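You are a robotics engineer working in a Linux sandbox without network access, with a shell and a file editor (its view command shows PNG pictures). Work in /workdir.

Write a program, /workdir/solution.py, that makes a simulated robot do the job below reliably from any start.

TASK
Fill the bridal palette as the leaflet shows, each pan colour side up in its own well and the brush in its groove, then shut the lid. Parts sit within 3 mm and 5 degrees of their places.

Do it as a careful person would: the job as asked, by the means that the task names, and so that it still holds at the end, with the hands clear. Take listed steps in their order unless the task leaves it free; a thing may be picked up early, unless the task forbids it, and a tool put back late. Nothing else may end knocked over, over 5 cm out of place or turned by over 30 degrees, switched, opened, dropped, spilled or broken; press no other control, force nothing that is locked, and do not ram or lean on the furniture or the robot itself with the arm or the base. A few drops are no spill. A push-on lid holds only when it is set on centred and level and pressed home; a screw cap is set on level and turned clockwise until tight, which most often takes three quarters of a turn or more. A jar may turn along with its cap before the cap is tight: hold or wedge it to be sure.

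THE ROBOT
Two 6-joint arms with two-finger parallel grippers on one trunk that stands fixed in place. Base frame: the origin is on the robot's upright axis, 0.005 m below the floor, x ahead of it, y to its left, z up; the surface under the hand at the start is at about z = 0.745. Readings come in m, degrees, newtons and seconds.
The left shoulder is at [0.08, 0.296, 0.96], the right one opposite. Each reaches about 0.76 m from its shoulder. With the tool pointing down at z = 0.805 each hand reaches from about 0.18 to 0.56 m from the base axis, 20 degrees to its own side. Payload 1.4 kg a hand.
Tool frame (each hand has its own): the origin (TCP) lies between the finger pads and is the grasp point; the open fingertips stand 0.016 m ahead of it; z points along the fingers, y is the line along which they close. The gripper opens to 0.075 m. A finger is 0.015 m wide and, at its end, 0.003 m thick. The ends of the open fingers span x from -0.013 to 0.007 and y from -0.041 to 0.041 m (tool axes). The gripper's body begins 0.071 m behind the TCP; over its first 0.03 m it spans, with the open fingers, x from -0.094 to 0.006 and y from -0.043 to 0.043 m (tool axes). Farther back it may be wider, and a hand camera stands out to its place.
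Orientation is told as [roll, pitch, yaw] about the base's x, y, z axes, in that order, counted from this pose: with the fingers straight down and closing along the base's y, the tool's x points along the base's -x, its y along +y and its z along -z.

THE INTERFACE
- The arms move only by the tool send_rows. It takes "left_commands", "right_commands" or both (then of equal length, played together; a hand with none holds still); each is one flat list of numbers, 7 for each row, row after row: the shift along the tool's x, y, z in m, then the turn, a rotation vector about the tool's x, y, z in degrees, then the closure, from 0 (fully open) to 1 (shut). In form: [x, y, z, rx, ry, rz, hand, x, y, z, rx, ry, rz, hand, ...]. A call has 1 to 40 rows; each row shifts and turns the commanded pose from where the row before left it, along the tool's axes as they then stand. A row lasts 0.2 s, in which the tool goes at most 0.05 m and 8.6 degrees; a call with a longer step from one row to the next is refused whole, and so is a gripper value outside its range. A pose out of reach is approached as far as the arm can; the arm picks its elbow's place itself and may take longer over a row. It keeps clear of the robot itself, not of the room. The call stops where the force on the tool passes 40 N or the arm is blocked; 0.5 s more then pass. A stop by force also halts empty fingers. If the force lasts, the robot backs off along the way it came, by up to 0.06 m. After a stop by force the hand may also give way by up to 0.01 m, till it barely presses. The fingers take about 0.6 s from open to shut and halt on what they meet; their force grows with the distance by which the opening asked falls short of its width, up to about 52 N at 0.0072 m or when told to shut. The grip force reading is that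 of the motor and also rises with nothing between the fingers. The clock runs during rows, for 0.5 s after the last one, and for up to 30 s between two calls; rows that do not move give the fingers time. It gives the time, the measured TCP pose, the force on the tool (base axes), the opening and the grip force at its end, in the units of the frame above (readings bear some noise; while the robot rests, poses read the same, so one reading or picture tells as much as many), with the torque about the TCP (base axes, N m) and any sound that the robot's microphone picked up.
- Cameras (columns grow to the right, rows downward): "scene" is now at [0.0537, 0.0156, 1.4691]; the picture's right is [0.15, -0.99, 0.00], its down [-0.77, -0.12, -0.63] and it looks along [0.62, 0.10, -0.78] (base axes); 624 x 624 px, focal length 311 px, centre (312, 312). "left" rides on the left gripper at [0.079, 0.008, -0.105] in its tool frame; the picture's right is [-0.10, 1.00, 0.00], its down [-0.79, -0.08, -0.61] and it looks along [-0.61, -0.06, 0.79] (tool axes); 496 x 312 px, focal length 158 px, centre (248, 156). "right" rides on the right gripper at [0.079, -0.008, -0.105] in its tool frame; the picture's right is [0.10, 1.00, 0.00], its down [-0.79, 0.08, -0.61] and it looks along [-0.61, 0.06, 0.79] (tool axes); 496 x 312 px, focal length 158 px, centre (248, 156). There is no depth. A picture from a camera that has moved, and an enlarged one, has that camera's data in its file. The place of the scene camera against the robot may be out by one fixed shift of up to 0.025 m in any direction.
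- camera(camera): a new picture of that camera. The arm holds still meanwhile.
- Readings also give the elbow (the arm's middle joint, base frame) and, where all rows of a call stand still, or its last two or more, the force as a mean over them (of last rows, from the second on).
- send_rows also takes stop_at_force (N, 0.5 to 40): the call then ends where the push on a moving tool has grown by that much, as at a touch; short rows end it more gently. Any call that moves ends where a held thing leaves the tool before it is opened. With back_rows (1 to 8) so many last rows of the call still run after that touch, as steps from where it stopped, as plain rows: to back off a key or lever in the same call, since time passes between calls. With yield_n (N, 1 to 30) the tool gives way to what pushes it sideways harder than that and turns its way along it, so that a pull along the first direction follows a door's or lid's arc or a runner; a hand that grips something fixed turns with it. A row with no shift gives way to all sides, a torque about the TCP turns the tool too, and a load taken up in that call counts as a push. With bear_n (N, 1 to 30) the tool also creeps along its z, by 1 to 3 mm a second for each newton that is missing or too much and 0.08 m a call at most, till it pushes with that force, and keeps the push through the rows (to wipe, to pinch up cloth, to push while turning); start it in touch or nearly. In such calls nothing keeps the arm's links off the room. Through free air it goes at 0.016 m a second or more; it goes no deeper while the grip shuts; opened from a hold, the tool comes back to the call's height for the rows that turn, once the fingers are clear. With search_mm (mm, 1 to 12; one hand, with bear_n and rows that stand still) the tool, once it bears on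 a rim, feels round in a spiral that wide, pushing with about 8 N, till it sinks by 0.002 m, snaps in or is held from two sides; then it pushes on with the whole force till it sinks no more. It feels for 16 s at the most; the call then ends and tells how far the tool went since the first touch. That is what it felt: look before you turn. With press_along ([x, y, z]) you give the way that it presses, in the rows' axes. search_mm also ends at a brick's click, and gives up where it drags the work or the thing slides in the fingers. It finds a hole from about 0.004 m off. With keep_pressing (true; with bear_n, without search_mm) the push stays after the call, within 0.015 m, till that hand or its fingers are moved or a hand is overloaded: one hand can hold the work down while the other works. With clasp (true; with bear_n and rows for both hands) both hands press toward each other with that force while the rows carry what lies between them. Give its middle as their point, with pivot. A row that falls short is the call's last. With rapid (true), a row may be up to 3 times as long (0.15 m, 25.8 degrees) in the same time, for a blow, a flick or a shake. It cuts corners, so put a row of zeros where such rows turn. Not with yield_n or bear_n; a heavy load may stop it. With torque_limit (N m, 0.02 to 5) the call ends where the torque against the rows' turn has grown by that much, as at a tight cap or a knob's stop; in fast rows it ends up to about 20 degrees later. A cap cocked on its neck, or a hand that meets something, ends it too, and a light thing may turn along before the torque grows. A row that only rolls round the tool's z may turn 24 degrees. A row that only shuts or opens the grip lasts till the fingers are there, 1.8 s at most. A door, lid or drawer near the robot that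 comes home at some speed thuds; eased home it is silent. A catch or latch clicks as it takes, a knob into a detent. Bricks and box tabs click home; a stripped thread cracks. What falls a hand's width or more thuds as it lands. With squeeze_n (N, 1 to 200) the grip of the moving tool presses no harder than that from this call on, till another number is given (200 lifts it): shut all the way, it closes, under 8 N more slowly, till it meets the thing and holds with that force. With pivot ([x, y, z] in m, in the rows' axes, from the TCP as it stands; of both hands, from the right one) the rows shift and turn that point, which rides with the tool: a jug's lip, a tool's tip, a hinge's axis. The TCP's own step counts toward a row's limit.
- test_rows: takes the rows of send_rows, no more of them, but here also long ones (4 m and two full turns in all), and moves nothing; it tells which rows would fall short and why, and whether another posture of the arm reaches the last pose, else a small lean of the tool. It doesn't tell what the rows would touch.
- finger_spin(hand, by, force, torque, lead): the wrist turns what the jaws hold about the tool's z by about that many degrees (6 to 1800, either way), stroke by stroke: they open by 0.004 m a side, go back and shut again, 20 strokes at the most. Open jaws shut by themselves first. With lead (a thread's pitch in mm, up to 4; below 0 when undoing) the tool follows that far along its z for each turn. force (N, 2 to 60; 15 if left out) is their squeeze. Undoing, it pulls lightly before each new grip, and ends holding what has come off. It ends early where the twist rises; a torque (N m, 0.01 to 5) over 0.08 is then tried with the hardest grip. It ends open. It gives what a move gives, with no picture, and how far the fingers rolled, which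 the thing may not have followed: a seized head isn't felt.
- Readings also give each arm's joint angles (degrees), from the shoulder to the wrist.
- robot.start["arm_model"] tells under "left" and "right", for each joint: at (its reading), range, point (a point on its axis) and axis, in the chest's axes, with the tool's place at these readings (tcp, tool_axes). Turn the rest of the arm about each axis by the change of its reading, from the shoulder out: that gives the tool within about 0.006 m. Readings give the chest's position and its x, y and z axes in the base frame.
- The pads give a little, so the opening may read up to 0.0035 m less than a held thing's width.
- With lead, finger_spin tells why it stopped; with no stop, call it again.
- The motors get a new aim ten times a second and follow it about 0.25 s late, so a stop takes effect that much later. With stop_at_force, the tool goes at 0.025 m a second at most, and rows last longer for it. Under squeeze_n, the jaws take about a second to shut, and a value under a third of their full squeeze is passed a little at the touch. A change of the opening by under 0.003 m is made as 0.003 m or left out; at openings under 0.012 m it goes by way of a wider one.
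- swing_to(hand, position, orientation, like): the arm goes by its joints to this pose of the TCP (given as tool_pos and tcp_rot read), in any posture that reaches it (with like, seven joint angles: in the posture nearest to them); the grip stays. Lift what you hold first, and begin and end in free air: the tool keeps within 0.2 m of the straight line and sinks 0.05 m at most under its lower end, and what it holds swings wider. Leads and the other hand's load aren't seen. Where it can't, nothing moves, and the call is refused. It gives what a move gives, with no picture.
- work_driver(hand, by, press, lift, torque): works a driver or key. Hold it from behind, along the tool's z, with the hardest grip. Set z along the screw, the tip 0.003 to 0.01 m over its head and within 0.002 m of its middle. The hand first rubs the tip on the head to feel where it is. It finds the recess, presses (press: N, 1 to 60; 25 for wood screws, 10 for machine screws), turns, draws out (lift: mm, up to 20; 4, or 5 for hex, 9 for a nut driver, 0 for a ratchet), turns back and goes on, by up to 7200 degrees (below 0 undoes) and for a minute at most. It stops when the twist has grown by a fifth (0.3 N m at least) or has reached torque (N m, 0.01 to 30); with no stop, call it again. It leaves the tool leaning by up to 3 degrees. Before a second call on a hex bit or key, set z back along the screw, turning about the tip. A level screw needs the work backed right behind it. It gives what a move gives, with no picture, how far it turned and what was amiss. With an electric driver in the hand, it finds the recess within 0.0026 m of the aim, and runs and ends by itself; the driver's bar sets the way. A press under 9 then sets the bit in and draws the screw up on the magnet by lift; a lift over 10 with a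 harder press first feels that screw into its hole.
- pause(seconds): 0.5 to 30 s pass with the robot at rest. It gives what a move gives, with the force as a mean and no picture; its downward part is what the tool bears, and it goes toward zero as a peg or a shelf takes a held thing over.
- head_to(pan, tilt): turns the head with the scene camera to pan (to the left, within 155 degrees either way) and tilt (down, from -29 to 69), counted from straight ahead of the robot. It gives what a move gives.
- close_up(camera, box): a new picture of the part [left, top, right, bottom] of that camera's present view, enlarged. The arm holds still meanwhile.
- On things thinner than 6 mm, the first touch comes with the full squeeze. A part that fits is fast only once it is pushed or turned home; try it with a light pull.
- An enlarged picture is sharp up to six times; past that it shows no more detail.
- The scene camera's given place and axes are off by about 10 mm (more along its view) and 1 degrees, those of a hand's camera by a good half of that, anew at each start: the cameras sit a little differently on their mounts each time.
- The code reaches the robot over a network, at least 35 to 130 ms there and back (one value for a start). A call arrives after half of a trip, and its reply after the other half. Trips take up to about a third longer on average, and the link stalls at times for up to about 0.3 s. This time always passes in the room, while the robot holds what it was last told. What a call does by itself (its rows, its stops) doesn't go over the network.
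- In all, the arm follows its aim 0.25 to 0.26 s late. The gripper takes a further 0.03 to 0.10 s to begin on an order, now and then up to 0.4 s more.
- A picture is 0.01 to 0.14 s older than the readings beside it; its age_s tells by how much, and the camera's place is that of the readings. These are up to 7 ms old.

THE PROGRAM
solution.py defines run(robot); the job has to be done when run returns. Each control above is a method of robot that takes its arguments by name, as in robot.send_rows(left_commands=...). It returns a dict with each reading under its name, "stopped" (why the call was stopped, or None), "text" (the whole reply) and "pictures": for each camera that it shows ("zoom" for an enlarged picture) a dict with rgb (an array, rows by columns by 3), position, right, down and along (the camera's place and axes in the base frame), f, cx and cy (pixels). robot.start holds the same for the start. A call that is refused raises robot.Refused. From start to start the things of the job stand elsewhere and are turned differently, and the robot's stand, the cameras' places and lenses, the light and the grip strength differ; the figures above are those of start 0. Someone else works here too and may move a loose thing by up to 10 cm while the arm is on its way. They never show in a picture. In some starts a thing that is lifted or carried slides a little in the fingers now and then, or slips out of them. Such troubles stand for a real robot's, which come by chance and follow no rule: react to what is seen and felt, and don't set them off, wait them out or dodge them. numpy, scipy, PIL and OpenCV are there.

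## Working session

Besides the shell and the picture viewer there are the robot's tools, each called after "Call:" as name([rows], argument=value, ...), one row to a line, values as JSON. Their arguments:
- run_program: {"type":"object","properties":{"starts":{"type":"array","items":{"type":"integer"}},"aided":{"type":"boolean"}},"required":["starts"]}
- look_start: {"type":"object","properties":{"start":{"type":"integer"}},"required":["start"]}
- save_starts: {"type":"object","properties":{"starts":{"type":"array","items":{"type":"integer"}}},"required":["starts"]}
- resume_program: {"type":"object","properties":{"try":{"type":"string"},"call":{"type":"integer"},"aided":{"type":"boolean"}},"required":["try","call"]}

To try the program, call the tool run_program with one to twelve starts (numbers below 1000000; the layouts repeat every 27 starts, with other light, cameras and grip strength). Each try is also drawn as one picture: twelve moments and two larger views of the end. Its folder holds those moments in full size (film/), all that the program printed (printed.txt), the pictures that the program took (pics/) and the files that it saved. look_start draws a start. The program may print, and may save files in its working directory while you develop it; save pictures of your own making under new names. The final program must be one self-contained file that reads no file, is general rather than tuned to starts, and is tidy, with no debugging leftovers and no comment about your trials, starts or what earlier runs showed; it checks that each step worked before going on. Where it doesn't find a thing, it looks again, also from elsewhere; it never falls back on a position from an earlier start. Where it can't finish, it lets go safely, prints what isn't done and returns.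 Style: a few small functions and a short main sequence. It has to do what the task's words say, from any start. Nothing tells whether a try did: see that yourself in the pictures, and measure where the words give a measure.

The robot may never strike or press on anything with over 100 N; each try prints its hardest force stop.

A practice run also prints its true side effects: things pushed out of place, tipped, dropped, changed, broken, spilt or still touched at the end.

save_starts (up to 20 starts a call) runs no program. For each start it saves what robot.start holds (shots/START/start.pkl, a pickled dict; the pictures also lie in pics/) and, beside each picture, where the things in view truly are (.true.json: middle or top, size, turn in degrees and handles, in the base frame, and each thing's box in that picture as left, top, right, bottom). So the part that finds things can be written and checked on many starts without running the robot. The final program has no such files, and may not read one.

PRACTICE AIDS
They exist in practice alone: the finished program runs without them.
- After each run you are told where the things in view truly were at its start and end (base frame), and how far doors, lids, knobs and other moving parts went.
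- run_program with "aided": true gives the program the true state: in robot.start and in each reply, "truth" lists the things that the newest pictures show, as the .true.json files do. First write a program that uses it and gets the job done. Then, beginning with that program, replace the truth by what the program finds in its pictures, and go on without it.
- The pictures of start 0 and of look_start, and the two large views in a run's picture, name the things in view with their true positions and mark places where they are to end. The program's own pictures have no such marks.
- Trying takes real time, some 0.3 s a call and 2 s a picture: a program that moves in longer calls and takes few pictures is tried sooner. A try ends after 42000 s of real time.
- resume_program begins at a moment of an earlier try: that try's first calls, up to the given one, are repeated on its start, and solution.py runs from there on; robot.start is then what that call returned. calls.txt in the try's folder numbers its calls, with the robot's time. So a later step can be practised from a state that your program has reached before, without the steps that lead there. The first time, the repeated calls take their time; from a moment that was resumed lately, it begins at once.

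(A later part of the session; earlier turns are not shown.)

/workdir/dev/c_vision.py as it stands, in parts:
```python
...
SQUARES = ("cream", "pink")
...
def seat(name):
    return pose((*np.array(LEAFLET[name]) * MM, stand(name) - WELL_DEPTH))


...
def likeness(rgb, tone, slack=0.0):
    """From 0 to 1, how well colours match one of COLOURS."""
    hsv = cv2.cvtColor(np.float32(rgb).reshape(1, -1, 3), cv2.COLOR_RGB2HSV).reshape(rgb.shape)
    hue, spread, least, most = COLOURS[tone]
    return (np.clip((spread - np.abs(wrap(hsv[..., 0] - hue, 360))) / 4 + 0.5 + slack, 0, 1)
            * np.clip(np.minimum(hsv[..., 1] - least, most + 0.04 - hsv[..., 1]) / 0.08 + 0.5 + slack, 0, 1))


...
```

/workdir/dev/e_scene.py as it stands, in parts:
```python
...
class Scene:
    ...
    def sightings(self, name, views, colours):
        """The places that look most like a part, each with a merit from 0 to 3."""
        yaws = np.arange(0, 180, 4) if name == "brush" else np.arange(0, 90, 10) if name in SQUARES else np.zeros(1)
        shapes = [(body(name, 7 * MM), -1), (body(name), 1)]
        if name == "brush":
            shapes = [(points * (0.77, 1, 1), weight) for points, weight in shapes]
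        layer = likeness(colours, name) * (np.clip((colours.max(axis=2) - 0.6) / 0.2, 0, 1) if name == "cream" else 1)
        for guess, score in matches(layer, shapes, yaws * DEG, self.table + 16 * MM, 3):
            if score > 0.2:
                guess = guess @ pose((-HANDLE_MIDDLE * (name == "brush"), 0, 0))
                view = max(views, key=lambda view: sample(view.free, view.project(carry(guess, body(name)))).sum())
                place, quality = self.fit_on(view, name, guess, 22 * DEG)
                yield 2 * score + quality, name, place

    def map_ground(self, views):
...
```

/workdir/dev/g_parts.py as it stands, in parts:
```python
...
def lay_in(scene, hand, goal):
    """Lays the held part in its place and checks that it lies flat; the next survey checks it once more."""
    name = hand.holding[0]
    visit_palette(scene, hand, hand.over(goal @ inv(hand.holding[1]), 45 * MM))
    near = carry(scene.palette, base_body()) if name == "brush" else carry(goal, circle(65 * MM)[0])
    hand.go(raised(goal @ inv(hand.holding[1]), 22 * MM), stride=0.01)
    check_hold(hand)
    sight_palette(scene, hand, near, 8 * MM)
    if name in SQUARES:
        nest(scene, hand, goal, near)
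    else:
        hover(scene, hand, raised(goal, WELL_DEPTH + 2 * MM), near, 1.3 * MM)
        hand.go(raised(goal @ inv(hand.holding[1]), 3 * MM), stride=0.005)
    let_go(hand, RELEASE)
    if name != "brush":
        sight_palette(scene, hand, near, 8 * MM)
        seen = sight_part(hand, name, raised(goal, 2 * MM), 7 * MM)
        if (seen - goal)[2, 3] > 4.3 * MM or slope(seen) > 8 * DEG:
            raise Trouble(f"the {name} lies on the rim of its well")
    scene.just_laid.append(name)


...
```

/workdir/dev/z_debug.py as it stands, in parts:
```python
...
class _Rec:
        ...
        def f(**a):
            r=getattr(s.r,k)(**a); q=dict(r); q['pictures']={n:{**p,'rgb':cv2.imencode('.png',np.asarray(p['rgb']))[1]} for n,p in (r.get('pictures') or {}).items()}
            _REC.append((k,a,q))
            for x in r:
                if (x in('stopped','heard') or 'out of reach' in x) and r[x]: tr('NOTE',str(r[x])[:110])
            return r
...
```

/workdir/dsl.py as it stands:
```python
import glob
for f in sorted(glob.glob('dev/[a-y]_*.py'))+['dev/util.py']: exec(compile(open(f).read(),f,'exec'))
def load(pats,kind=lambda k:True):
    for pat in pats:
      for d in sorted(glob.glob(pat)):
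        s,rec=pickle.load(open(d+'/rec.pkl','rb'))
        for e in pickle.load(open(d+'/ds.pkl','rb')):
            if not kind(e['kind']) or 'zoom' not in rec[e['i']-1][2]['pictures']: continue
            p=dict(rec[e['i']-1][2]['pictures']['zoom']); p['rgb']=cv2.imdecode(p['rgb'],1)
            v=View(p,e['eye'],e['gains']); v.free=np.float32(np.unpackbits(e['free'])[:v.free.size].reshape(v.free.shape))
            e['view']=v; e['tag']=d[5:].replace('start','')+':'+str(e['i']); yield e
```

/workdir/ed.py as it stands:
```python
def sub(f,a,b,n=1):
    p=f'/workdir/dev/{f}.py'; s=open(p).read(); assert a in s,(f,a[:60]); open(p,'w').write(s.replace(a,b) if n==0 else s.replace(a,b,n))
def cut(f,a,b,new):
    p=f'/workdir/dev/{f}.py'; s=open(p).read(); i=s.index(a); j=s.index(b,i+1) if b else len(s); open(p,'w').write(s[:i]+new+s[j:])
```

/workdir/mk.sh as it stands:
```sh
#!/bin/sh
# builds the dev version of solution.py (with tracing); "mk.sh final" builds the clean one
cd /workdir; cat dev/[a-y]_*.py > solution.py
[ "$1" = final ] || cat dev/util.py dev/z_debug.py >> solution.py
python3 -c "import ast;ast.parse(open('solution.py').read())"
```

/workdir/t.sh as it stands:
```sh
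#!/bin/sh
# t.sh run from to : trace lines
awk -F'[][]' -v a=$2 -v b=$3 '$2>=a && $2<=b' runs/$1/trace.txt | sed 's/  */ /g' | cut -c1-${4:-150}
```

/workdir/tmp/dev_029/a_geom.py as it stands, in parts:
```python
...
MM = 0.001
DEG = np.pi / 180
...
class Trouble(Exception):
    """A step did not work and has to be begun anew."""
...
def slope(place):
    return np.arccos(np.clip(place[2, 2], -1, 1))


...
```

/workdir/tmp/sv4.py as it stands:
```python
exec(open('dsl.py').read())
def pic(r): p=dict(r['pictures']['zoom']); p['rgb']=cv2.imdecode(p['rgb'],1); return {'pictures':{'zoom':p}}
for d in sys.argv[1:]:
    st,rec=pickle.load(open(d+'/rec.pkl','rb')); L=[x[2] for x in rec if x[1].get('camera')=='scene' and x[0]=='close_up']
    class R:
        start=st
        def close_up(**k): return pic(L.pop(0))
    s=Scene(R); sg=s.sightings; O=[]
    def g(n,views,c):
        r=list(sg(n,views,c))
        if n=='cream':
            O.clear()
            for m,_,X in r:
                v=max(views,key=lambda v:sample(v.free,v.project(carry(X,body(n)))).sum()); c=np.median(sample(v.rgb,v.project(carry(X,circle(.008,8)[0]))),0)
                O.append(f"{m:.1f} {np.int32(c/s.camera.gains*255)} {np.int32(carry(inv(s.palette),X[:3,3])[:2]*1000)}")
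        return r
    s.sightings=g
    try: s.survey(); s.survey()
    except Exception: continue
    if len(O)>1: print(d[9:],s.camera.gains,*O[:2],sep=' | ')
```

```bash
cd /workdir && python3 - <<'E'
from ed import *
sub('e_scene','''        layer = likeness(colours, name) * (np.clip((colours.max(axis=2) - 0.6) / 0.2, 0, 1) if name == "cream" else 1)
''','''        layer, light = likeness(colours, name), colours.max(axis=2)
        if name == "cream":
            layer *= np.clip((light - 0.6) / 0.2, 0, 1) * np.clip((0.77 * light - colours.min(axis=2)) / 0.07, 0.3, 1)
''')
sub('e_scene','''                yield 2 * score + quality, name, place
''','''                wells = [norm((self.palette @ seat(square) - place)[:2, 3]) for square in SQUARES]
                like_empty_well = name == "cream" and min(wells) < 8 * MM
                yield 2 * score + quality - 0.8 * like_empty_well, name, place
''')
sub('g_parts','''        if (seen - goal)[2, 3] > 4.3 * MM or slope(seen) > 8 * DEG:
            raise Trouble(f"the {name} lies on the rim of its well")''','''        if not -7 * MM < (seen - goal)[2, 3] < 4.3 * MM or slope(seen) > 8 * DEG:
            raise Trouble(f"the {name} does not lie flat in its well")''')
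E
sed -i 's/    if len(O)>1: print.*/    print(d[14:],*[o[:3] for o in O[:2]],end=" | ")/' tmp/sv4.py; python3 tmp/sv4.py runs/030_* runs/029_* runs/024_* runs/023_*; echo; ./t.sh 030_start292 263 290 125 | grep -v -e survey -e PART;  ./t.sh 030_start282 342 400 125 | grep -v -e PART -e 'pal q'
```

```text
273 2.7 0.9 | 274 2.8 0.6 | 275 2.0 1.3 | 277 2.8 1.0 | 279 2.3 | 280 2.7 1.4 | 281 2.7 1.5 | 282 2.1 1.3 | 285 2.4 1.4 | 292 2.3 1.2 | 100 2.2 0.5 | 126 2.7 1.1 | 149 2.5 1.0 | 154 2.2 0.8 | 168 2.7 1.1 | 28 2.6 1.3 | 20 2.6 1.6 | 27 2.6 1.3 | 28 2.4 1.3 | 29 2.7 0.8 | 35 2.2 1.1 | 44 2.7 0.9 | 48 2.6 0.9 | 53 2.1 0.9 | 19 2.2 0.9 | 20 2.6 1.5 | 21 2.6 1.0 | 23 2.7 1.0 | 24 2.8 1.1 | 25 2.6 1.1 | 26 2.3 1.3 | 
[263] travel right [0.679, -0.448, 0.826] yaw -28 lean 44 strain 0.72
[265] part q 0.72 corr [-6.3 -6.6 -8. 2.8 9.6 -4.6] tilt 23.2 tip [ 7.39 9.31 75.82]
[266] part q 0 corr [0. 0. 0. 0. 0. 0.] tilt 23.2 tip [-2.63 1.13 22.27]
[269] part q 0 corr [0. 0. 0. 0. 0. 0.] tilt 23.2 tip [-2.52 -1.87 6.07]
[272] part q 0 corr [0. 0. 0. 0. 0. 0.] tilt 23.2 tip [1.71 0.64 3.93]
[275] part q 0 corr [0. 0. 0. 0. 0. 0.] tilt 23.2 tip [ 1.19 -1.96 3.75]
[278] part q 0 corr [ 0. 0. 0. 0. -0. 0.] tilt 23.2 tip [ 2.81 -1.49 2.46]
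[281] part q 0 corr [ 0. 0. 0. 0. -0. 0.] tilt 23.2 tip [-0.89 2.26 7.1 ]
[284] part q 0 corr [ 0. 0. 0. 0. -0. 0.] tilt 23.2 tip [ 1.22 -1.22 2.54]
[287] part q 0 corr [ 0. 0. 0. 0. -0. 0.] tilt 23.2 tip [ 1.47 -1.29 2.46]
[290] part q 0 corr [ 0. 0. 0. -0. -0. 0.] tilt 23.2 tip [ 1.97 -1.51 3.16]
[290] TROUBLE the fingers do not get round the cream
[342] survey pal [0.372, -0.128, 0.753] -90.22 missing [] filled 7 [('cream', [0.1, 0.0], 0)] TRUE pink [ 0.9 -42.8 0. ] 0
[342] travel right [0.328, 0.033, 0.815] yaw 50 lean 15 strain 0.01
[344] part q 1.00 corr [-3. 6.3 2.4 1. -1.1 0.3] tilt 1.6 tip [-3.57 -9.65 62.27]
[346] part q 1.00 corr [-0.1 0.4 0.1 -1. -0.2 0. ] tilt 0.6 tip [-5.47 -3.31 23.01]
[350] part q 0.98 corr [-0.1 -0.1 0.5 0. 0.4 0.3] tilt 0.6 tip [-3.25 -4.43 7.69]
[354] part q 1.00 corr [ 2. -1.5 -0.5 -0. -0.2 -0.6] tilt 0.6 tip [-4.11 -3.7 -3.2 ]
[357] NOTE stopped in row 6 (right hand): the held thing left the tool; the commanded pose is now the measured one
[357] TROUBLE the right arm was stopped short
[358] travel right [0.27, -0.42, 0.782] yaw -0 lean 0 strain 0.69
[364] survey pal [0.372, -0.128, 0.753] -90.23 missing [] filled 7 [('cream', [0.1, 0.0], 0)] TRUE pink [ 0.9 -42.8 0. ] 0
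[364] travel right [0.328, 0.035, 0.815] yaw 52 lean 15 strain 0.01
[366] part q 1.00 corr [-3.1 5.3 3.1 1.5 0.2 0.5] tilt 1.7 tip [-3.23 -9.85 61.66]
[368] part q 1.00 corr [ 0.3 0.9 -0.3 -0.9 -0.4 -0.1] tilt 0.7 tip [-4.61 -4.06 23.7 ]
[372] part q 1.00 corr [-0.1 0.5 1.9 -0.1 -0.2 0.1] tilt 0.6 tip [-4.78 -6.16 5.84]
[374] part q 1.00 corr [-0.9 0.4 -1.8 -0. 0.1 -0.1] tilt 0.5 tip [-3.83 -4.9 -3.02]
[377] part q 1.00 corr [-0.1 0.1 0.3 0.1 -0. -0.1] tilt 0.6 tip [-4.09 -4.12 -4.6 ]
[381] part q 0.94 corr [ 1.1 0.5 0. -0. -0.7 -0.8] tilt 0.5 tip [-3.96 -5.47 -3.8 ]
[381] hold 35.10 [-7.5 0.28 -1.93] seat [-231. -79.3 12.4] tilt 0.5 yaw -38.7 TRUE [ 0.9 -42.8 0. ] 0
[381] lay_in
[381] travel right [0.403, -0.194, 0.801] yaw 1 lean 15 strain 0.04
[385] part q 0.99 corr [-0.5 -0.1 0.5 0.5 0.2 0.5] tilt 0.7 tip [-6.28 -0.24 -4.25]
[385] hold 35.10 [-7.14 0.22 -2.56] seat [ 0.2 -2. 20.8] tilt 0.7 yaw 0.5 TRUE [-0.8 -0.9 22. ] 1
[396] let_go moved [-0.4 1.2 51.9 0.2 -0.1 0.1] 40.20 TRUE pink [ 0.2 -1.9 6. ] 12
[398] part q 0.98 corr [-1.2 -0. -0.8 -0.5 -2.4 0.9] tilt 2.4 tip [-4.01 -1.85 51.38]
```

```bash
cd /workdir && ./t.sh 030_start292 330 362 135 | grep -v -e PART -e 'pal q'; grep -c 'do not get round' runs/0[23]*/trace.txt | grep -v ':0'
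```

```text
[330] part q 0 corr [ 0. 0. 0. 0. 0. -0.] tilt 19.5 tip [ 0.57 1.88 -1.34]
[333] part q 0 corr [ 0. 0. 0. 0. 0. -0.] tilt 19.5 tip [-2.38 -0.83 -4.98]
[336] part q 0 corr [ 0. 0. 0. -0. 0. -0.] tilt 20.4 tip [-2.34 -0.32 -3.85]
[336] hold 35.00 [-4.09 0.77 -1.75] seat [256.4 271.1 10.5] tilt 20.4 yaw -33.9 TRUE [-53.3 1.6 0. ] 0
[336] put_down
[336] travel right [0.325, 0.04, 0.78] yaw 60 lean 38 strain 0.07
[344] let_go moved [ 0.7 1.7 52.5 0.3 -0.4 0.1] 47.30 TRUE cream [-53.3 1.6 0. ] 0
[349] survey pal [0.401, -0.138, 0.76] -87.55 missing [] filled 6 [('green', [0.2, -0.1], 0)] TRUE cream [-53.3 1.6 0. ] 0
[349] NOTE elsewhere
[362] survey pal [0.4, -0.137, 0.762] -87.52 missing [] filled 6 [('green', [0.2, -0.1], 0)] TRUE cream [-53.3 1.6 0. ] 0
[362] travel left [0.32, 0.052, 0.847] yaw 61 lean 37 strain 0.53
runs/020_start10/trace.txt:7
runs/020_start8/trace.txt:7
runs/030_start292/trace.txt:1
```

```bash
cd /workdir && ./mk.sh final && cp solution.py tmp/final_1.py && grep -n -i -E 'truth|tr\(|open\(|pickle|trial|start [0-9]' solution.py; wc -l solution.py
```

```text
502:        self.heard += str(reply.get("heard", ""))
1475:            reason = str(trouble)
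1501 solution.py
```

Call:
run_program(starts=[540,541,542,546,548,553,554,556,557,558,559,560])

```text
start 540: the program ran to its end; ended at 584 s after 424 calls; force stops 0; side effects: none; picture: runs/031_start540/film.png
truly, at the start (base frame, m): bridal palette middle [0.478, 0.057, 0.75], turned -78.0 degrees; eyeshadow pan middle [0.494, -0.151, 0.756], turned 118.0 degrees; eyeshadow pan middle [0.377, 0.271, 0.756], turned -7.0 degrees; eyeshadow pan middle [0.489, -0.086, 0.756], turned 84.0 degrees; eyeshadow pan middle [0.417, 0.196, 0.756], turned 32.0 degrees; eyeshadow pan middle [0.535, 0.327, 0.756], turned -83.0 degrees; eyeshadow pan middle [0.448, 0.319, 0.756], turned 84.0 degrees; blusher pan middle [0.53, 0.23, 0.756], turned 84.0 degrees; highlighter pan middle [0.573, -0.15, 0.756], turned -55.0 degrees; eyeshadow brush middle [0.658, -0.271, 0.748], turned 9.0 degrees; pan board middle [0.466, 0.273, 0.746], turned -83.0 degrees; palette lid middle [0.6, 0.083, 0.8], turned to 135.0 degrees (shut 0.0, open 135.0); brush board middle [0.52, -0.173, 0.753], turned -83.0 degrees; palette leaflet middle [0.731, 0.13, 0.875], turned -81.0 degrees
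truly, at the end (base frame, m): bridal palette middle [0.363, 0.048, 0.75], turned -85.0 degrees; eyeshadow pan middle [0.394, 0.124, 0.758], turned 143.0 degrees; eyeshadow pan middle [0.398, 0.081, 0.758], turned -32.0 degrees; eyeshadow pan middle [0.402, 0.04, 0.758], turned 59.0 degrees; eyeshadow pan middle [0.352, 0.12, 0.758], turned 19.0 degrees; eyeshadow pan middle [0.357, 0.077, 0.758], turned -126.0 degrees; eyeshadow pan middle [0.361, 0.036, 0.758], turned 51.0 degrees; blusher pan middle [0.407, -0.013, 0.758], turned 95.0 degrees; highlighter pan middle [0.363, -0.018, 0.758], turned -85.0 degrees; eyeshadow brush middle [0.315, 0.043, 0.758], turned -85.0 degrees; pan board middle [0.466, 0.273, 0.746], turned -83.0 degrees; brush board middle [0.52, -0.173, 0.753], turned -83.0 degrees
truly, parts that move: palette lid turns from 0 (shut) to 135 (open) degrees: 135 at the start, -0 to 135 on the way, -0 at the end
The palette is filled and its lid is shut.

start 541: the program ran to its end; ended at 636 s after 446 calls; force stops 0; side effects: none; picture: runs/031_start541/film.png
truly, at the start (base frame, m): bridal palette middle [0.464, 0.073, 0.741], turned -90.0 degrees; eyeshadow pan middle [0.422, -0.1, 0.747], turned 166.0 degrees; eyeshadow pan middle [0.455, 0.299, 0.747], turned -177.0 degrees; eyeshadow pan middle [0.49, -0.154, 0.747], turned -165.0 degrees; eyeshadow pan middle [0.396, 0.267, 0.747], turned -49.0 degrees; eyeshadow pan middle [0.565, 0.248, 0.747], turned 45.0 degrees; eyeshadow pan middle [0.402, 0.215, 0.747], turned -84.0 degrees; blusher pan middle [0.46, 0.354, 0.747], turned -18.0 degrees; highlighter pan middle [0.624, -0.071, 0.747], turned -121.0 degrees; eyeshadow brush middle [0.514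, -0.274, 0.739], turned 171.0 degrees; pan board middle [0.48, 0.296, 0.737], turned -84.0 degrees; palette lid middle [0.588, 0.073, 0.791], turned to 135.0 degrees (shut 0.0, open 135.0); brush board middle [0.531, -0.151, 0.743], turned -84.0 degrees
truly, at the end (base frame, m): bridal palette middle [0.361, 0.039, 0.741], turned -79.0 degrees; eyeshadow pan middle [0.386, 0.116, 0.749], turned 177.0 degrees; eyeshadow pan middle [0.393, 0.075, 0.749], turned 125.0 degrees; eyeshadow pan middle [0.401, 0.034, 0.749], turned -144.0 degrees; eyeshadow pan middle [0.344, 0.108, 0.749], turned -77.0 degrees; eyeshadow pan middle [0.352, 0.067, 0.749], turned 6.0 degrees; eyeshadow pan middle [0.36, 0.026, 0.749], turned -74.0 degrees; blusher pan middle [0.411, -0.019, 0.749], turned -79.0 degrees; highlighter pan middle [0.368, -0.027, 0.749], turned -79.0 degrees; eyeshadow brush middle [0.314, 0.028, 0.749], turned -79.0 degrees; pan board middle [0.48, 0.296, 0.737], turned -84.0 degrees
truly, parts that move: palette lid turns from 0 (shut) to 135 (open) degrees: 135 at the start, 0 to 135 on the way, -0 at the end
The palette is filled and its lid is shut.

start 542: the program ran to its end; ended at 543 s after 393 calls; force stops 0; side effects: none; picture: runs/031_start542/film.png
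truly, at the start (base frame, m): bridal palette middle [0.501, 0.048, 0.749], turned -88.0 degrees; eyeshadow pan middle [0.641, -0.173, 0.755], turned 65.0 degrees; eyeshadow pan middle [0.58, 0.328, 0.755], turned -179.0 degrees; eyeshadow pan middle [0.473, -0.279, 0.755], turned 71.0 degrees; eyeshadow pan middle [0.528, 0.196, 0.755], turned -150.0 degrees; eyeshadow pan middle [0.506, 0.308, 0.755], turned -70.0 degrees; eyeshadow pan middle [0.463, 0.196, 0.755], turned -47.0 degrees; blusher pan middle [0.613, 0.242, 0.755], turned -16.0 degrees; highlighter pan middle [0.556, -0.21, 0.755], turned 72.0 degrees; eyeshadow brush middle [0.488, -0.165, 0.755], turned 87.0 degrees; pan board middle [0.523, 0.264, 0.745], turned -91.0 degrees; brush board middle [0.544, -0.191, 0.751], turned -92.0 degrees; palette lid middle [0.624, 0.051, 0.799], turned to 135.0 degrees (shut 0.0, open 135.0)
truly, at the end (base frame, m): bridal palette middle [0.373, 0.027, 0.749], turned -91.0 degrees; eyeshadow pan middle [0.413, 0.098, 0.757], turned 93.0 degrees; eyeshadow pan middle [0.412, 0.014, 0.757], turned 95.0 degrees; eyeshadow pan middle [0.371, 0.099, 0.757], turned 178.0 degrees; eyeshadow pan middle [0.37, 0.056, 0.757], turned -108.0 degrees; eyeshadow pan middle [0.37, 0.015, 0.757], turned -88.0 degrees; blusher pan middle [0.411, -0.039, 0.757], turned -1.0 degrees; highlighter pan middle [0.366, -0.038, 0.757], turned 179.0 degrees; eyeshadow brush middle [0.326, 0.028, 0.757], turned -91.0 degrees; pan board middle [0.523, 0.264, 0.745], turned -91.0 degrees
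truly, parts that move: palette lid turns from 0 (shut) to 135 (open) degrees: 135 at the start, -0 to 135 on the way, -0 at the end
The palette is filled and its lid is shut.

start 546: the program ran to its end; ended at 849 s after 598 calls; force stops 1, the hardest at 44 N; side effects: none; picture: runs/031_start546/film.png
truly, at the start (base frame, m): bridal palette middle [0.547, -0.046, 0.75], turned 3.0 degrees; eyeshadow pan middle [0.651, -0.274, 0.756], turned -143.0 degrees; eyeshadow pan middle [0.528, 0.149, 0.756], turned 14.0 degrees; eyeshadow pan middle [0.558, -0.21, 0.756], turned 5.0 degrees; eyeshadow pan middle [0.483, 0.095, 0.756], turned 176.0 degrees; eyeshadow pan middle [0.563, 0.208, 0.756], turned 104.0 degrees; eyeshadow pan middle [0.459, 0.162, 0.756], turned -77.0 degrees; highlighter pan middle [0.582, -0.292, 0.756], turned 35.0 degrees; eyeshadow brush middle [0.418, -0.199, 0.748], turned 32.0 degrees; brush board middle [0.566, -0.292, 0.752], turned -85.0 degrees
truly, at the end (base frame, m): bridal palette middle [0.373, -0.059, 0.75], turned -91.0 degrees; eyeshadow pan middle [0.412, 0.013, 0.758], turned -93.0 degrees; eyeshadow pan middle [0.411, -0.029, 0.758], turned -3.0 degrees; eyeshadow pan middle [0.411, -0.071, 0.758], turned 4.0 degrees; eyeshadow pan middle [0.37, 0.013, 0.758], turned -179.0 degrees; eyeshadow pan middle [0.369, -0.071, 0.758], turned -82.0 degrees; highlighter pan middle [0.366, -0.124, 0.758], turned -1.0 degrees; eyeshadow brush middle [0.325, -0.057, 0.758], turned -91.0 degrees; brush board middle [0.585, -0.293, 0.752], turned -84.0 degrees
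truly, parts that move: palette lid turns from 0 (shut) to 135 (open) degrees: 135 at the start, -0 to 135 on the way, -0 at the end
The palette is filled and its lid is shut.

start 548: the program ran to its end; ended at 651 s after 439 calls; force stops 0; side effects: none; picture: runs/031_start548/film.png
truly, at the start (base frame, m): bridal palette middle [0.487, 0.01, 0.738], turned -89.0 degrees; eyeshadow pan middle [0.616, -0.143, 0.744], turned 36.0 degrees; eyeshadow pan middle [0.425, 0.291, 0.744], turned 108.0 degrees; eyeshadow pan middle [0.648, -0.211, 0.741], turned -168.0 degrees; eyeshadow pan middle [0.58, 0.226, 0.744], turned -103.0 degrees; eyeshadow pan middle [0.488, 0.248, 0.744], turned -136.0 degrees; eyeshadow pan middle [0.493, 0.165, 0.744], turned -48.0 degrees; blusher pan middle [0.574, 0.168, 0.744], turned -10.0 degrees; highlighter pan middle [0.476, -0.326, 0.742], turned 99.0 degrees; eyeshadow brush middle [0.452, -0.282, 0.744], turned -174.0 degrees; pan board middle [0.488, 0.228, 0.734], turned -87.0 degrees; brush board middle [0.513, -0.221, 0.741], turned -87.0 degrees; palette lid middle [0.611, 0.012, 0.788], turned to 135.0 degrees (shut 0.0, open 135.0)
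truly, at the end (base frame, m): bridal palette middle [0.37, -0.004, 0.738], turned -89.0 degrees; eyeshadow pan middle [0.408, 0.027, 0.746], turned 99.0 degrees; eyeshadow pan middle [0.365, 0.069, 0.746], turned -132.0 degrees; eyeshadow pan middle [0.366, 0.026, 0.746], turned -173.0 degrees; eyeshadow pan middle [0.366, -0.015, 0.746], turned -46.0 degrees; blusher pan middle [0.41, -0.067, 0.746], turned 91.0 degrees; highlighter pan middle [0.366, -0.069, 0.746], turned 92.0 degrees; eyeshadow brush middle [0.322, -0.006, 0.746], turned -89.0 degrees; pan board middle [0.488, 0.228, 0.734], turned -87.0 degrees; brush board middle [0.513, -0.221, 0.741], turned -87.0 degrees
truly, parts that move: palette lid turns from 0 (shut) to 135 (open) degrees: 135 at the start, -0 to 135 on the way, -0 at the end
The palette is filled and its lid is shut.

start 553: the program ran to its end; ended at 661 s after 463 calls; force stops 0; side effects: none; picture: runs/031_start553/film.png
truly, at the start (base frame, m): bridal palette middle [0.476, -0.097, 0.75], turned -100.0 degrees; eyeshadow pan middle [0.408, -0.261, 0.756], turned 98.0 degrees; eyeshadow pan middle [0.551, 0.13, 0.756], turned -93.0 degrees; eyeshadow pan middle [0.528, -0.414, 0.756], turned 64.0 degrees; eyeshadow pan middle [0.62, 0.15, 0.756], turned 165.0 degrees; eyeshadow pan middle [0.566, 0.182, 0.756], turned -139.0 degrees; eyeshadow pan middle [0.531, 0.05, 0.756], turned 26.0 degrees; blusher pan middle [0.452, 0.158, 0.756], turned -132.0 degrees; highlighter pan middle [0.452, -0.399, 0.756], turned 31.0 degrees; eyeshadow brush middle [0.606, -0.335, 0.755], turned 83.0 degrees; palette lid middle [0.599, -0.119, 0.8], turned to 135.0 degrees (shut 0.0, open 135.0); brush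 board middle [0.484, -0.331, 0.752], turned -96.0 degrees; pan board middle [0.535, 0.128, 0.746], turned -95.0 degrees
truly, at the end (base frame, m): bridal palette middle [0.37, -0.082, 0.75], turned -90.0 degrees; eyeshadow pan middle [0.408, -0.052, 0.758], turned -80.0 degrees; eyeshadow pan middle [0.366, -0.094, 0.758], turned 56.0 degrees; blusher pan middle [0.408, -0.146, 0.758], turned 179.0 degrees; eyeshadow brush middle [0.322, -0.083, 0.757], turned -90.0 degrees; brush board middle [0.484, -0.331, 0.752], turned -96.0 degrees; palette lid middle [0.369, -0.082, 0.768], turned to -0.0 degrees (shut 0.0, open 135.0)
truly, parts that move: palette lid turns from 0 (shut) to 135 (open) degrees: 135 at the start, -0 to 135 on the way, -0 at the end
The palette is filled and its lid is shut.

start 554: the program ran to its end; ended at 572 s after 415 calls; force stops 0; side effects: none; picture: runs/031_start554/film.png
truly, at the start (base frame, m): bridal palette middle [0.474, -0.1, 0.742], turned -78.0 degrees; eyeshadow pan middle [0.632, -0.386, 0.748], turned 97.0 degrees; eyeshadow pan middle [0.403, 0.183, 0.748], turned 57.0 degrees; eyeshadow pan middle [0.567, -0.267, 0.748], turned 74.0 degrees; eyeshadow pan middle [0.471, 0.189, 0.748], turned 74.0 degrees; eyeshadow pan middle [0.568, 0.104, 0.748], turned -67.0 degrees; eyeshadow pan middle [0.394, 0.111, 0.748], turned -25.0 degrees; blusher pan middle [0.485, 0.105, 0.748], turned 157.0 degrees; highlighter pan middle [0.482, -0.385, 0.748], turned 55.0 degrees; eyeshadow brush middle [0.531, -0.321, 0.748], turned 7.0 degrees; palette lid middle [0.596, -0.075, 0.792], turned to 135.0 degrees (shut 0.0, open 135.0); brush board middle [0.524, -0.324, 0.744], turned -86.0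 degrees; pan board middle [0.485, 0.161, 0.738], turned -87.0 degrees
truly, at the end (base frame, m): bridal palette middle [0.376, -0.062, 0.742], turned -91.0 degrees; eyeshadow pan middle [0.415, 0.01, 0.75], turned 157.0 degrees; eyeshadow pan middle [0.414, -0.032, 0.75], turned 30.0 degrees; eyeshadow pan middle [0.414, -0.074, 0.75], turned 95.0 degrees; eyeshadow pan middle [0.373, 0.01, 0.75], turned 52.0 degrees; eyeshadow pan middle [0.373, -0.032, 0.75], turned -88.0 degrees; eyeshadow pan middle [0.372, -0.074, 0.75], turned -24.0 degrees; blusher pan middle [0.413, -0.128, 0.75], turned 179.0 degrees; highlighter pan middle [0.369, -0.127, 0.75], turned 89.0 degrees; eyeshadow brush middle [0.328, -0.063, 0.75], turned -91.0 degrees; brush board middle [0.524, -0.324, 0.744], turned -86.0 degrees; pan board middle [0.485, 0.161, 0.738], turned -87.0 degrees
truly, parts that move: palette lid turns from 0 (shut) to 135 (open) degrees: 135 at the start, -0 to 135 on the way, -0 at the end
The palette is filled and its lid is shut.

start 556: the program ran to its end; ended at 615 s after 431 calls; force stops 0; side effects: none; picture: runs/031_start556/film.png
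truly, at the start (base frame, m): bridal palette middle [0.516, -0.091, 0.745], turned -92.0 degrees; eyeshadow pan middle [0.411, -0.289, 0.749], turned -175.0 degrees; eyeshadow pan middle [0.521, 0.128, 0.751], turned -176.0 degrees; eyeshadow pan middle [0.499, -0.264, 0.751], turned -55.0 degrees; eyeshadow pan middle [0.464, 0.151, 0.751], turned 64.0 degrees; eyeshadow pan middle [0.578, 0.194, 0.751], turned -109.0 degrees; eyeshadow pan middle [0.52, 0.182, 0.751], turned -174.0 degrees; blusher pan middle [0.576, 0.062, 0.751], turned 39.0 degrees; highlighter pan middle [0.654, -0.291, 0.751], turned -66.0 degrees; eyeshadow brush middle [0.501, -0.408, 0.751], turned 61.0 degrees; brush board middle [0.543, -0.324, 0.747], turned -85.0 degrees; palette lid middle [0.64, -0.095, 0.795], turned to 135.0 degrees (shut 0.0, open 135.0); pan board middle [0.532, 0.127, 0.741], turned -88.0 degrees
truly, at the end (base frame, m): bridal palette middle [0.365, -0.086, 0.745], turned -91.0 degrees; eyeshadow pan middle [0.404, -0.056, 0.753], turned -168.0 degrees; eyeshadow pan middle [0.363, -0.014, 0.753], turned 44.0 degrees; eyeshadow pan middle [0.362, -0.056, 0.753], turned -146.0 degrees; eyeshadow pan middle [0.361, -0.099, 0.753], turned 145.0 degrees; blusher pan middle [0.402, -0.152, 0.753], turned 88.0 degrees; brush board middle [0.543, -0.324, 0.747], turned -85.0 degrees; palette lid middle [0.364, -0.086, 0.763], turned to -0.0 degrees (shut 0.0, open 135.0)
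truly, parts that move: palette lid turns from 0 (shut) to 135 (open) degrees: 135 at the start, -0 to 135 on the way, -0 at the end
The palette is filled and its lid is shut.

start 557: the program ran to its end; ended at 649 s after 472 calls; force stops 0; side effects: none; picture: runs/031_start557/film.png
truly, at the start (base frame, m): bridal palette middle [0.492, -0.164, 0.753], turned -93.0 degrees; eyeshadow pan middle [0.635, -0.335, 0.759], turned -69.0 degrees; eyeshadow pan middle [0.449, 0.117, 0.759], turned -91.0 degrees; eyeshadow pan middle [0.502, -0.406, 0.759], turned -55.0 degrees; eyeshadow pan middle [0.51, 0.062, 0.759], turned -26.0 degrees; eyeshadow pan middle [0.542, 0.137, 0.759], turned -78.0 degrees; eyeshadow pan middle [0.485, 0.0, 0.759], turned 148.0 degrees; blusher pan middle [0.582, 0.059, 0.759], turned -81.0 degrees; highlighter pan middle [0.501, -0.321, 0.759], turned 88.0 degrees; eyeshadow brush middle [0.411, -0.389, 0.759], turned 20.0 degrees; pan board middle [0.518, 0.071, 0.749], turned -91.0 degrees; brush board middle [0.512, -0.379, 0.756], turned -91.0 degrees; palette lid middle [0.616, -0.17, 0.804], turned to 135.0 degrees (shut 0.0, open 135.0)
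truly, at the end (base frame, m): bridal palette middle [0.364, -0.145, 0.753], turned -88.0 degrees; eyeshadow pan middle [0.4, -0.071, 0.761], turned -19.0 degrees; eyeshadow pan middle [0.401, -0.113, 0.761], turned -116.0 degrees; eyeshadow pan middle [0.403, -0.155, 0.761], turned -23.0 degrees; eyeshadow pan middle [0.358, -0.073, 0.761], turned -45.0 degrees; eyeshadow pan middle [0.359, -0.115, 0.761], turned -108.0 degrees; eyeshadow pan middle [0.36, -0.157, 0.761], turned 172.0 degrees; blusher pan middle [0.404, -0.209, 0.761], turned -88.0 degrees; highlighter pan middle [0.359, -0.209, 0.761], turned 91.0 degrees; eyeshadow brush middle [0.316, -0.147, 0.762], turned -88.0 degrees; brush board middle [0.512, -0.379, 0.756], turned -91.0 degrees; palette lid middle [0.363, -0.145, 0.772], turned to -0.0 degrees (shut 0.0, open 135.0)
truly, parts that move: palette lid turns from 0 (shut) to 135 (open) degrees: 135 at the start, -0 to 135 on the way, -0 at the end
The palette is filled and its lid is shut.

start 558: the program ran to its end; ended at 704 s after 504 calls; force stops 0; side effects: none; picture: runs/031_start558/film.png
truly, at the start (base frame, m): bridal palette middle [0.566, -0.016, 0.744], turned -96.0 degrees; eyeshadow pan middle [0.689, -0.332, 0.748], turned -101.0 degrees; eyeshadow pan middle [0.471, 0.263, 0.75], turned -175.0 degrees; eyeshadow pan middle [0.548, -0.331, 0.75], turned 74.0 degrees; eyeshadow pan middle [0.558, 0.211, 0.75], turned 131.0 degrees; eyeshadow pan middle [0.589, 0.272, 0.75], turned 29.0 degrees; eyeshadow pan middle [0.501, 0.198, 0.75], turned 42.0 degrees; blusher pan middle [0.624, 0.169, 0.75], turned 112.0 degrees; highlighter pan middle [0.599, -0.325, 0.75], turned -1.0 degrees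; eyeshadow brush middle [0.621, -0.233, 0.749], turned 1.0 degrees; brush board middle [0.582, -0.238, 0.746], turned -87.0 degrees
truly, at the end (base frame, m): bridal palette middle [0.368, -0.012, 0.744], turned -90.0 degrees; eyeshadow pan middle [0.407, 0.06, 0.752], turned -70.0 degrees; eyeshadow pan middle [0.406, -0.024, 0.752], turned 115.0 degrees; eyeshadow pan middle [0.364, -0.024, 0.752], turned 3.0 degrees; highlighter pan middle [0.362, -0.077, 0.752], turned -1.0 degrees; eyeshadow brush middle [0.32, -0.013, 0.751], turned -91.0 degrees
truly, parts that move: palette lid turns from 0 (shut) to 135 (open) degrees: 135 at the start, -0 to 135 on the way, -0 at the end
The palette is filled and its lid is shut.

start 559: the program ran to its end; ended at 689 s after 507 calls; force stops 0; side effects: none; picture: runs/031_start559/film.png
truly, at the start (base frame, m): bridal palette middle [0.483, -0.03, 0.747], turned -91.0 degrees; eyeshadow pan middle [0.61, -0.334, 0.75], turned -134.0 degrees; eyeshadow pan middle [0.488, 0.169, 0.753], turned -96.0 degrees; eyeshadow pan middle [0.449, -0.261, 0.753], turned -139.0 degrees; eyeshadow pan middle [0.55, 0.197, 0.753], turned -1.0 degrees; eyeshadow pan middle [0.442, 0.254, 0.753], turned 111.0 degrees; eyeshadow pan middle [0.547, 0.134, 0.753], turned -99.0 degrees; blusher pan middle [0.612, 0.211, 0.753], turned -71.0 degrees; highlighter pan middle [0.507, -0.368, 0.752], turned -170.0 degrees; eyeshadow brush middle [0.442, -0.156, 0.745], turned -3.0 degrees; brush board middle [0.483, -0.266, 0.749], turned -96.0 degrees
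truly, at the end (base frame, m): bridal palette middle [0.387, -0.016, 0.747], turned -92.0 degrees; eyeshadow pan middle [0.426, 0.013, 0.755], turned -128.0 degrees; eyeshadow pan middle [0.385, 0.057, 0.755], turned -33.0 degrees; eyeshadow pan middle [0.384, 0.014, 0.755], turned 78.0 degrees; eyeshadow pan middle [0.383, -0.027, 0.755], turned -71.0 degrees; blusher pan middle [0.423, -0.082, 0.755], turned -92.0 degrees; brush board middle [0.484, -0.27, 0.749], turned -95.0 degrees; pan board middle [0.531, 0.189, 0.743], turned -93.0 degrees
truly, parts that move: palette lid turns from 0 (shut) to 135 (open) degrees: 135 at the start, -0 to 135 on the way, -0 at the end
The palette is filled and its lid is shut.

start 560: the program ran to its end; ended at 528 s after 381 calls; force stops 0; side effects: none; picture: runs/031_start560/film.png
truly, at the start (base frame, m): bridal palette middle [0.492, 0.047, 0.754], turned -90.0 degrees; eyeshadow pan middle [0.573, -0.258, 0.76], turned 0.0 degrees; eyeshadow pan middle [0.586, 0.275, 0.76], turned 134.0 degrees; eyeshadow pan middle [0.504, -0.124, 0.76], turned -157.0 degrees; eyeshadow pan middle [0.526, 0.218, 0.76], turned -99.0 degrees; eyeshadow pan middle [0.443, 0.239, 0.76], turned -145.0 degrees; eyeshadow pan middle [0.483, 0.344, 0.76], turned -153.0 degrees; blusher pan middle [0.593, 0.211, 0.76], turned 111.0 degrees; highlighter pan middle [0.554, -0.189, 0.76], turned -141.0 degrees; eyeshadow brush middle [0.459, -0.18, 0.768], turned -84.0 degrees; pan board middle [0.502, 0.282, 0.75], turned -85.0 degrees; palette lid middle [0.616, 0.048, 0.804], turned to 135.0 degrees (shut 0.0, open 135.0); brush board middle [0.55, -0.172, 0.757], turned -84.0 degrees
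truly, at the end (base frame, m): bridal palette middle [0.363, 0.038, 0.754], turned -91.0 degrees; eyeshadow pan middle [0.403, 0.11, 0.762], turned 64.0 degrees; eyeshadow pan middle [0.402, 0.067, 0.762], turned 114.0 degrees; eyeshadow pan middle [0.401, 0.025, 0.762], turned 178.0 degrees; eyeshadow pan middle [0.36, 0.11, 0.762], turned -129.0 degrees; eyeshadow pan middle [0.36, 0.068, 0.762], turned -175.0 degrees; eyeshadow pan middle [0.36, 0.026, 0.762], turned 159.0 degrees; blusher pan middle [0.401, -0.027, 0.762], turned 89.0 degrees; highlighter pan middle [0.356, -0.026, 0.762], turned -91.0 degrees; eyeshadow brush middle [0.316, 0.038, 0.762], turned -91.0 degrees; pan board middle [0.502, 0.282, 0.75], turned -85.0 degrees
truly, parts that move: palette lid turns from 0 (shut) to 135 (open) degrees: 135 at the start, 0.1 to 135 on the way, 0.1 at the end
The palette is filled and its lid is shut.
```

```bash
cd /workdir; cmp solution.py tmp/final_1.py; ls runs/031_start546; tail -n 16 runs/031_start560/calls.txt | cut -c1-130; grep -n -i -E 'stop|force' runs/031_start546/calls.txt | cut -c1-200 | head; cat runs/031_start560/pics/$(ls runs/031_start560/pics | grep json | tail -1) | cut -c1-300
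```

```text
calls.txt
film
film.png
pics
printed.txt
solution.py
366 495.7 s send_rows
367 496.5 s swing_to
368 498.1 s send_rows
369 503.5 s send_rows
370 507.7 s send_rows
371 508.5 s swing_to
372 508.6 s close_up
373 514.0 s send_rows
374 516.0 s send_rows
375 517.6 s send_rows
376 519.2 s send_rows
377 520.8 s send_rows
378 522.4 s send_rows
379 526.8 s send_rows
380 527.6 s swing_to
381 527.7 s close_up
{"position": [0.0387, 0.0054, 1.4533], "right": [0.0632, -0.998, 0.0], "down": [-0.873, -0.0553, -0.4846], "along": [0.4837, 0.0306, -0.8747], "f": 956.2, "cx": 360.1, "cy": 242.1, "age_s": 0.017}
```

```bash
cd /workdir && rm -f tmp/a.png; cat > tmp/last.py <<'E'
# last scene close-up of the open palette before the lid is handled
import sys,glob,json,cv2,numpy as np
ims=[]
for d in sys.argv[1:]:
    F=sorted(glob.glob(d+'/pics/*_zoom.json'),key=lambda f:int(f.split('/')[-1].split('_')[0])); S=[json.load(open(f))['position'][2]>1.3 for f in F]
    i=len(F)-1
    while S[i]: i-=1
    while not S[i]: i-=1
    im=cv2.imread(F[i][:-4]+'png')[90:530,20:604]; im=cv2.resize(im,(372,280),interpolation=cv2.INTER_AREA); cv2.putText(im,d.split('start')[1],(4,16),0,.6,(0,255,255),2); ims.append(im)
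while len(ims)%4: ims.append(ims[0]*0)
cv2.imwrite('tmp/a.png',np.vstack([np.hstack(ims[k:k+4]) for k in range(0,len(ims),4)]))
E
python3 tmp/last.py runs/031_*
```

```text
(no output)
```

View /workdir/tmp/a.png

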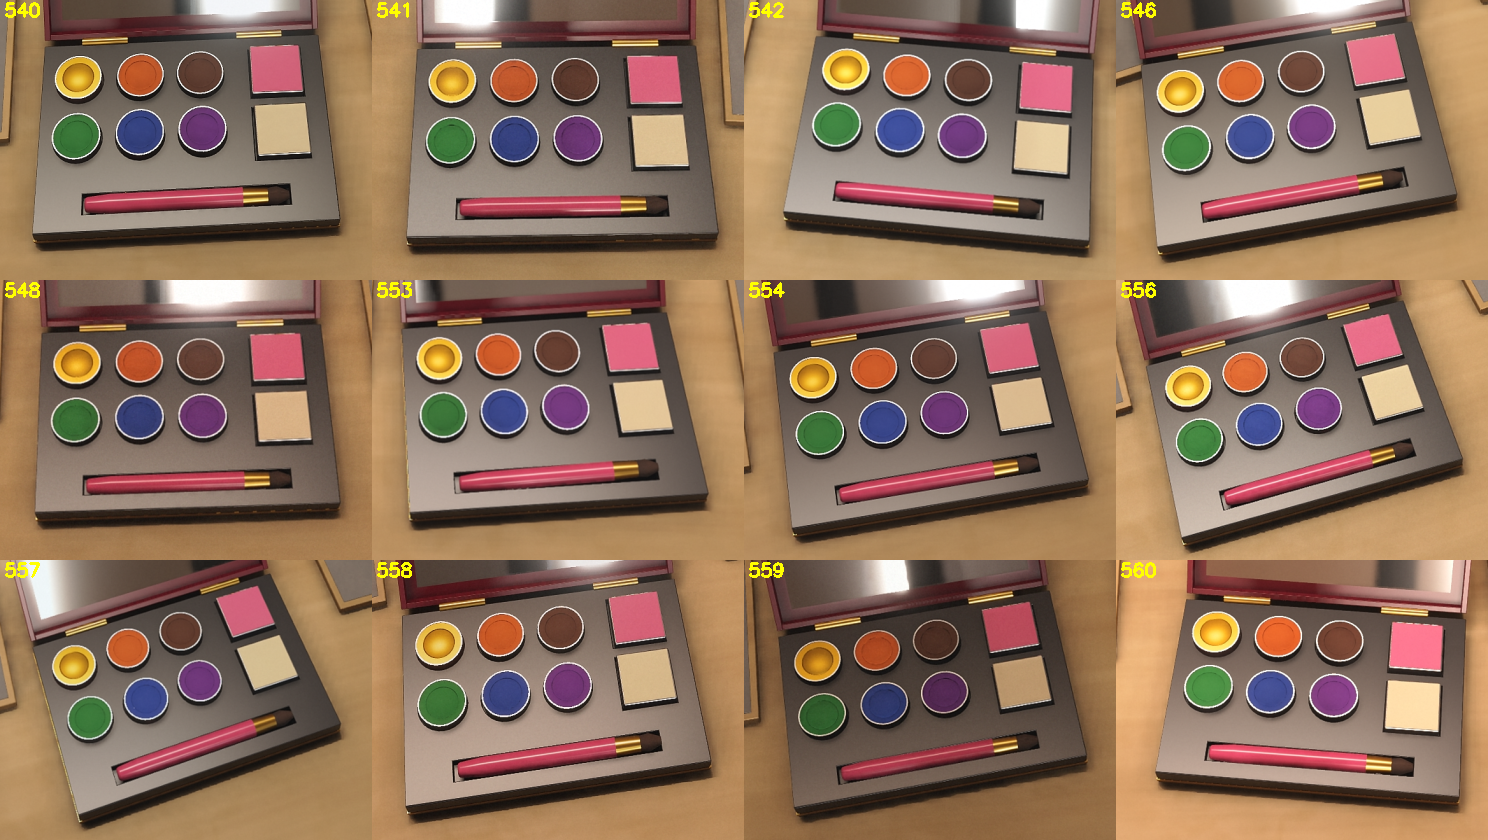

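View /workdir/runs/031_start546/film.png

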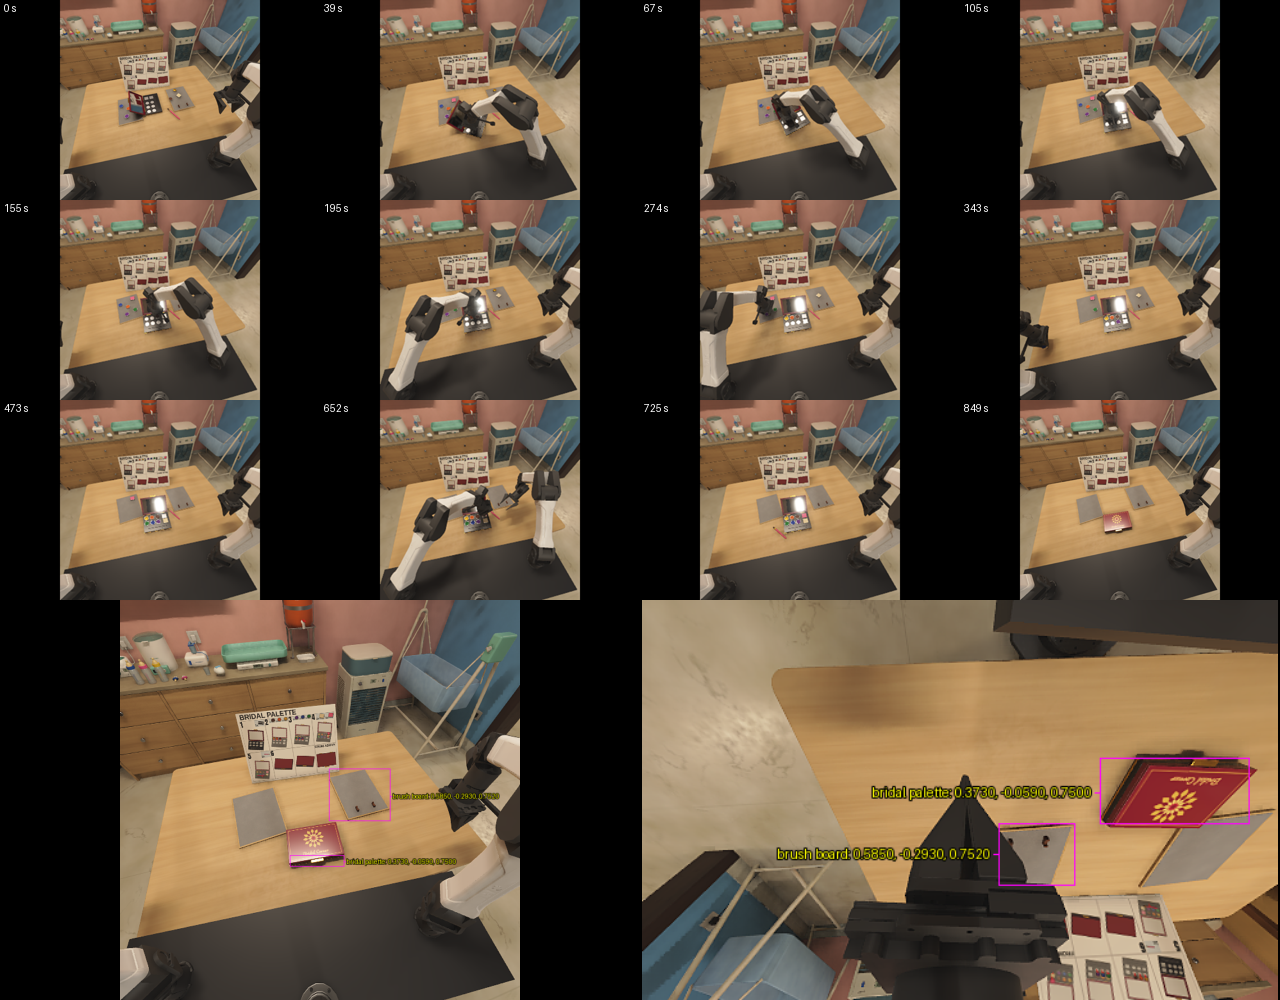

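```bash
cd /workdir && ./mk.sh && python3 - <<'E'
import json,os
d='runs/031_start546'; o=''
for l in open(d+'/calls.txt'):
    w=l.split()
    if w[0].isdigit() and 590<float(w[1])<730: o+=f' {float(w[1]):.0f}'+{'send_rows':'r','close_up':'c','swing_to':'S'}.get(w[3],w[3])
print(o)
E
```

```text
 595r 595c 597r 597c 600r 602r 604r 604c 607r 611r 614r 614c 616r 618r 618r 619S 619c 619c 620c 627r 627c 629r 629c 631r 633r 634r 635c 637r 638r 638c 639r 642r 643r 643c 650r 650c 652r 652c 652c 654r 655r 657r 657c 658r 660r 660c 662r 662c 664r 665r 666r 668r 668c 668c 674r 675S 679r 680S 680c 680c 680c 685r 685c 687r 687c 689r 691r 692r 692c 694r 695r 697r 697c 698r 700r 701r 701c 702r 704r 706r 706c 712r 714r 716r 717r 718r 720r 725r 726S 726c 726c 727c
```

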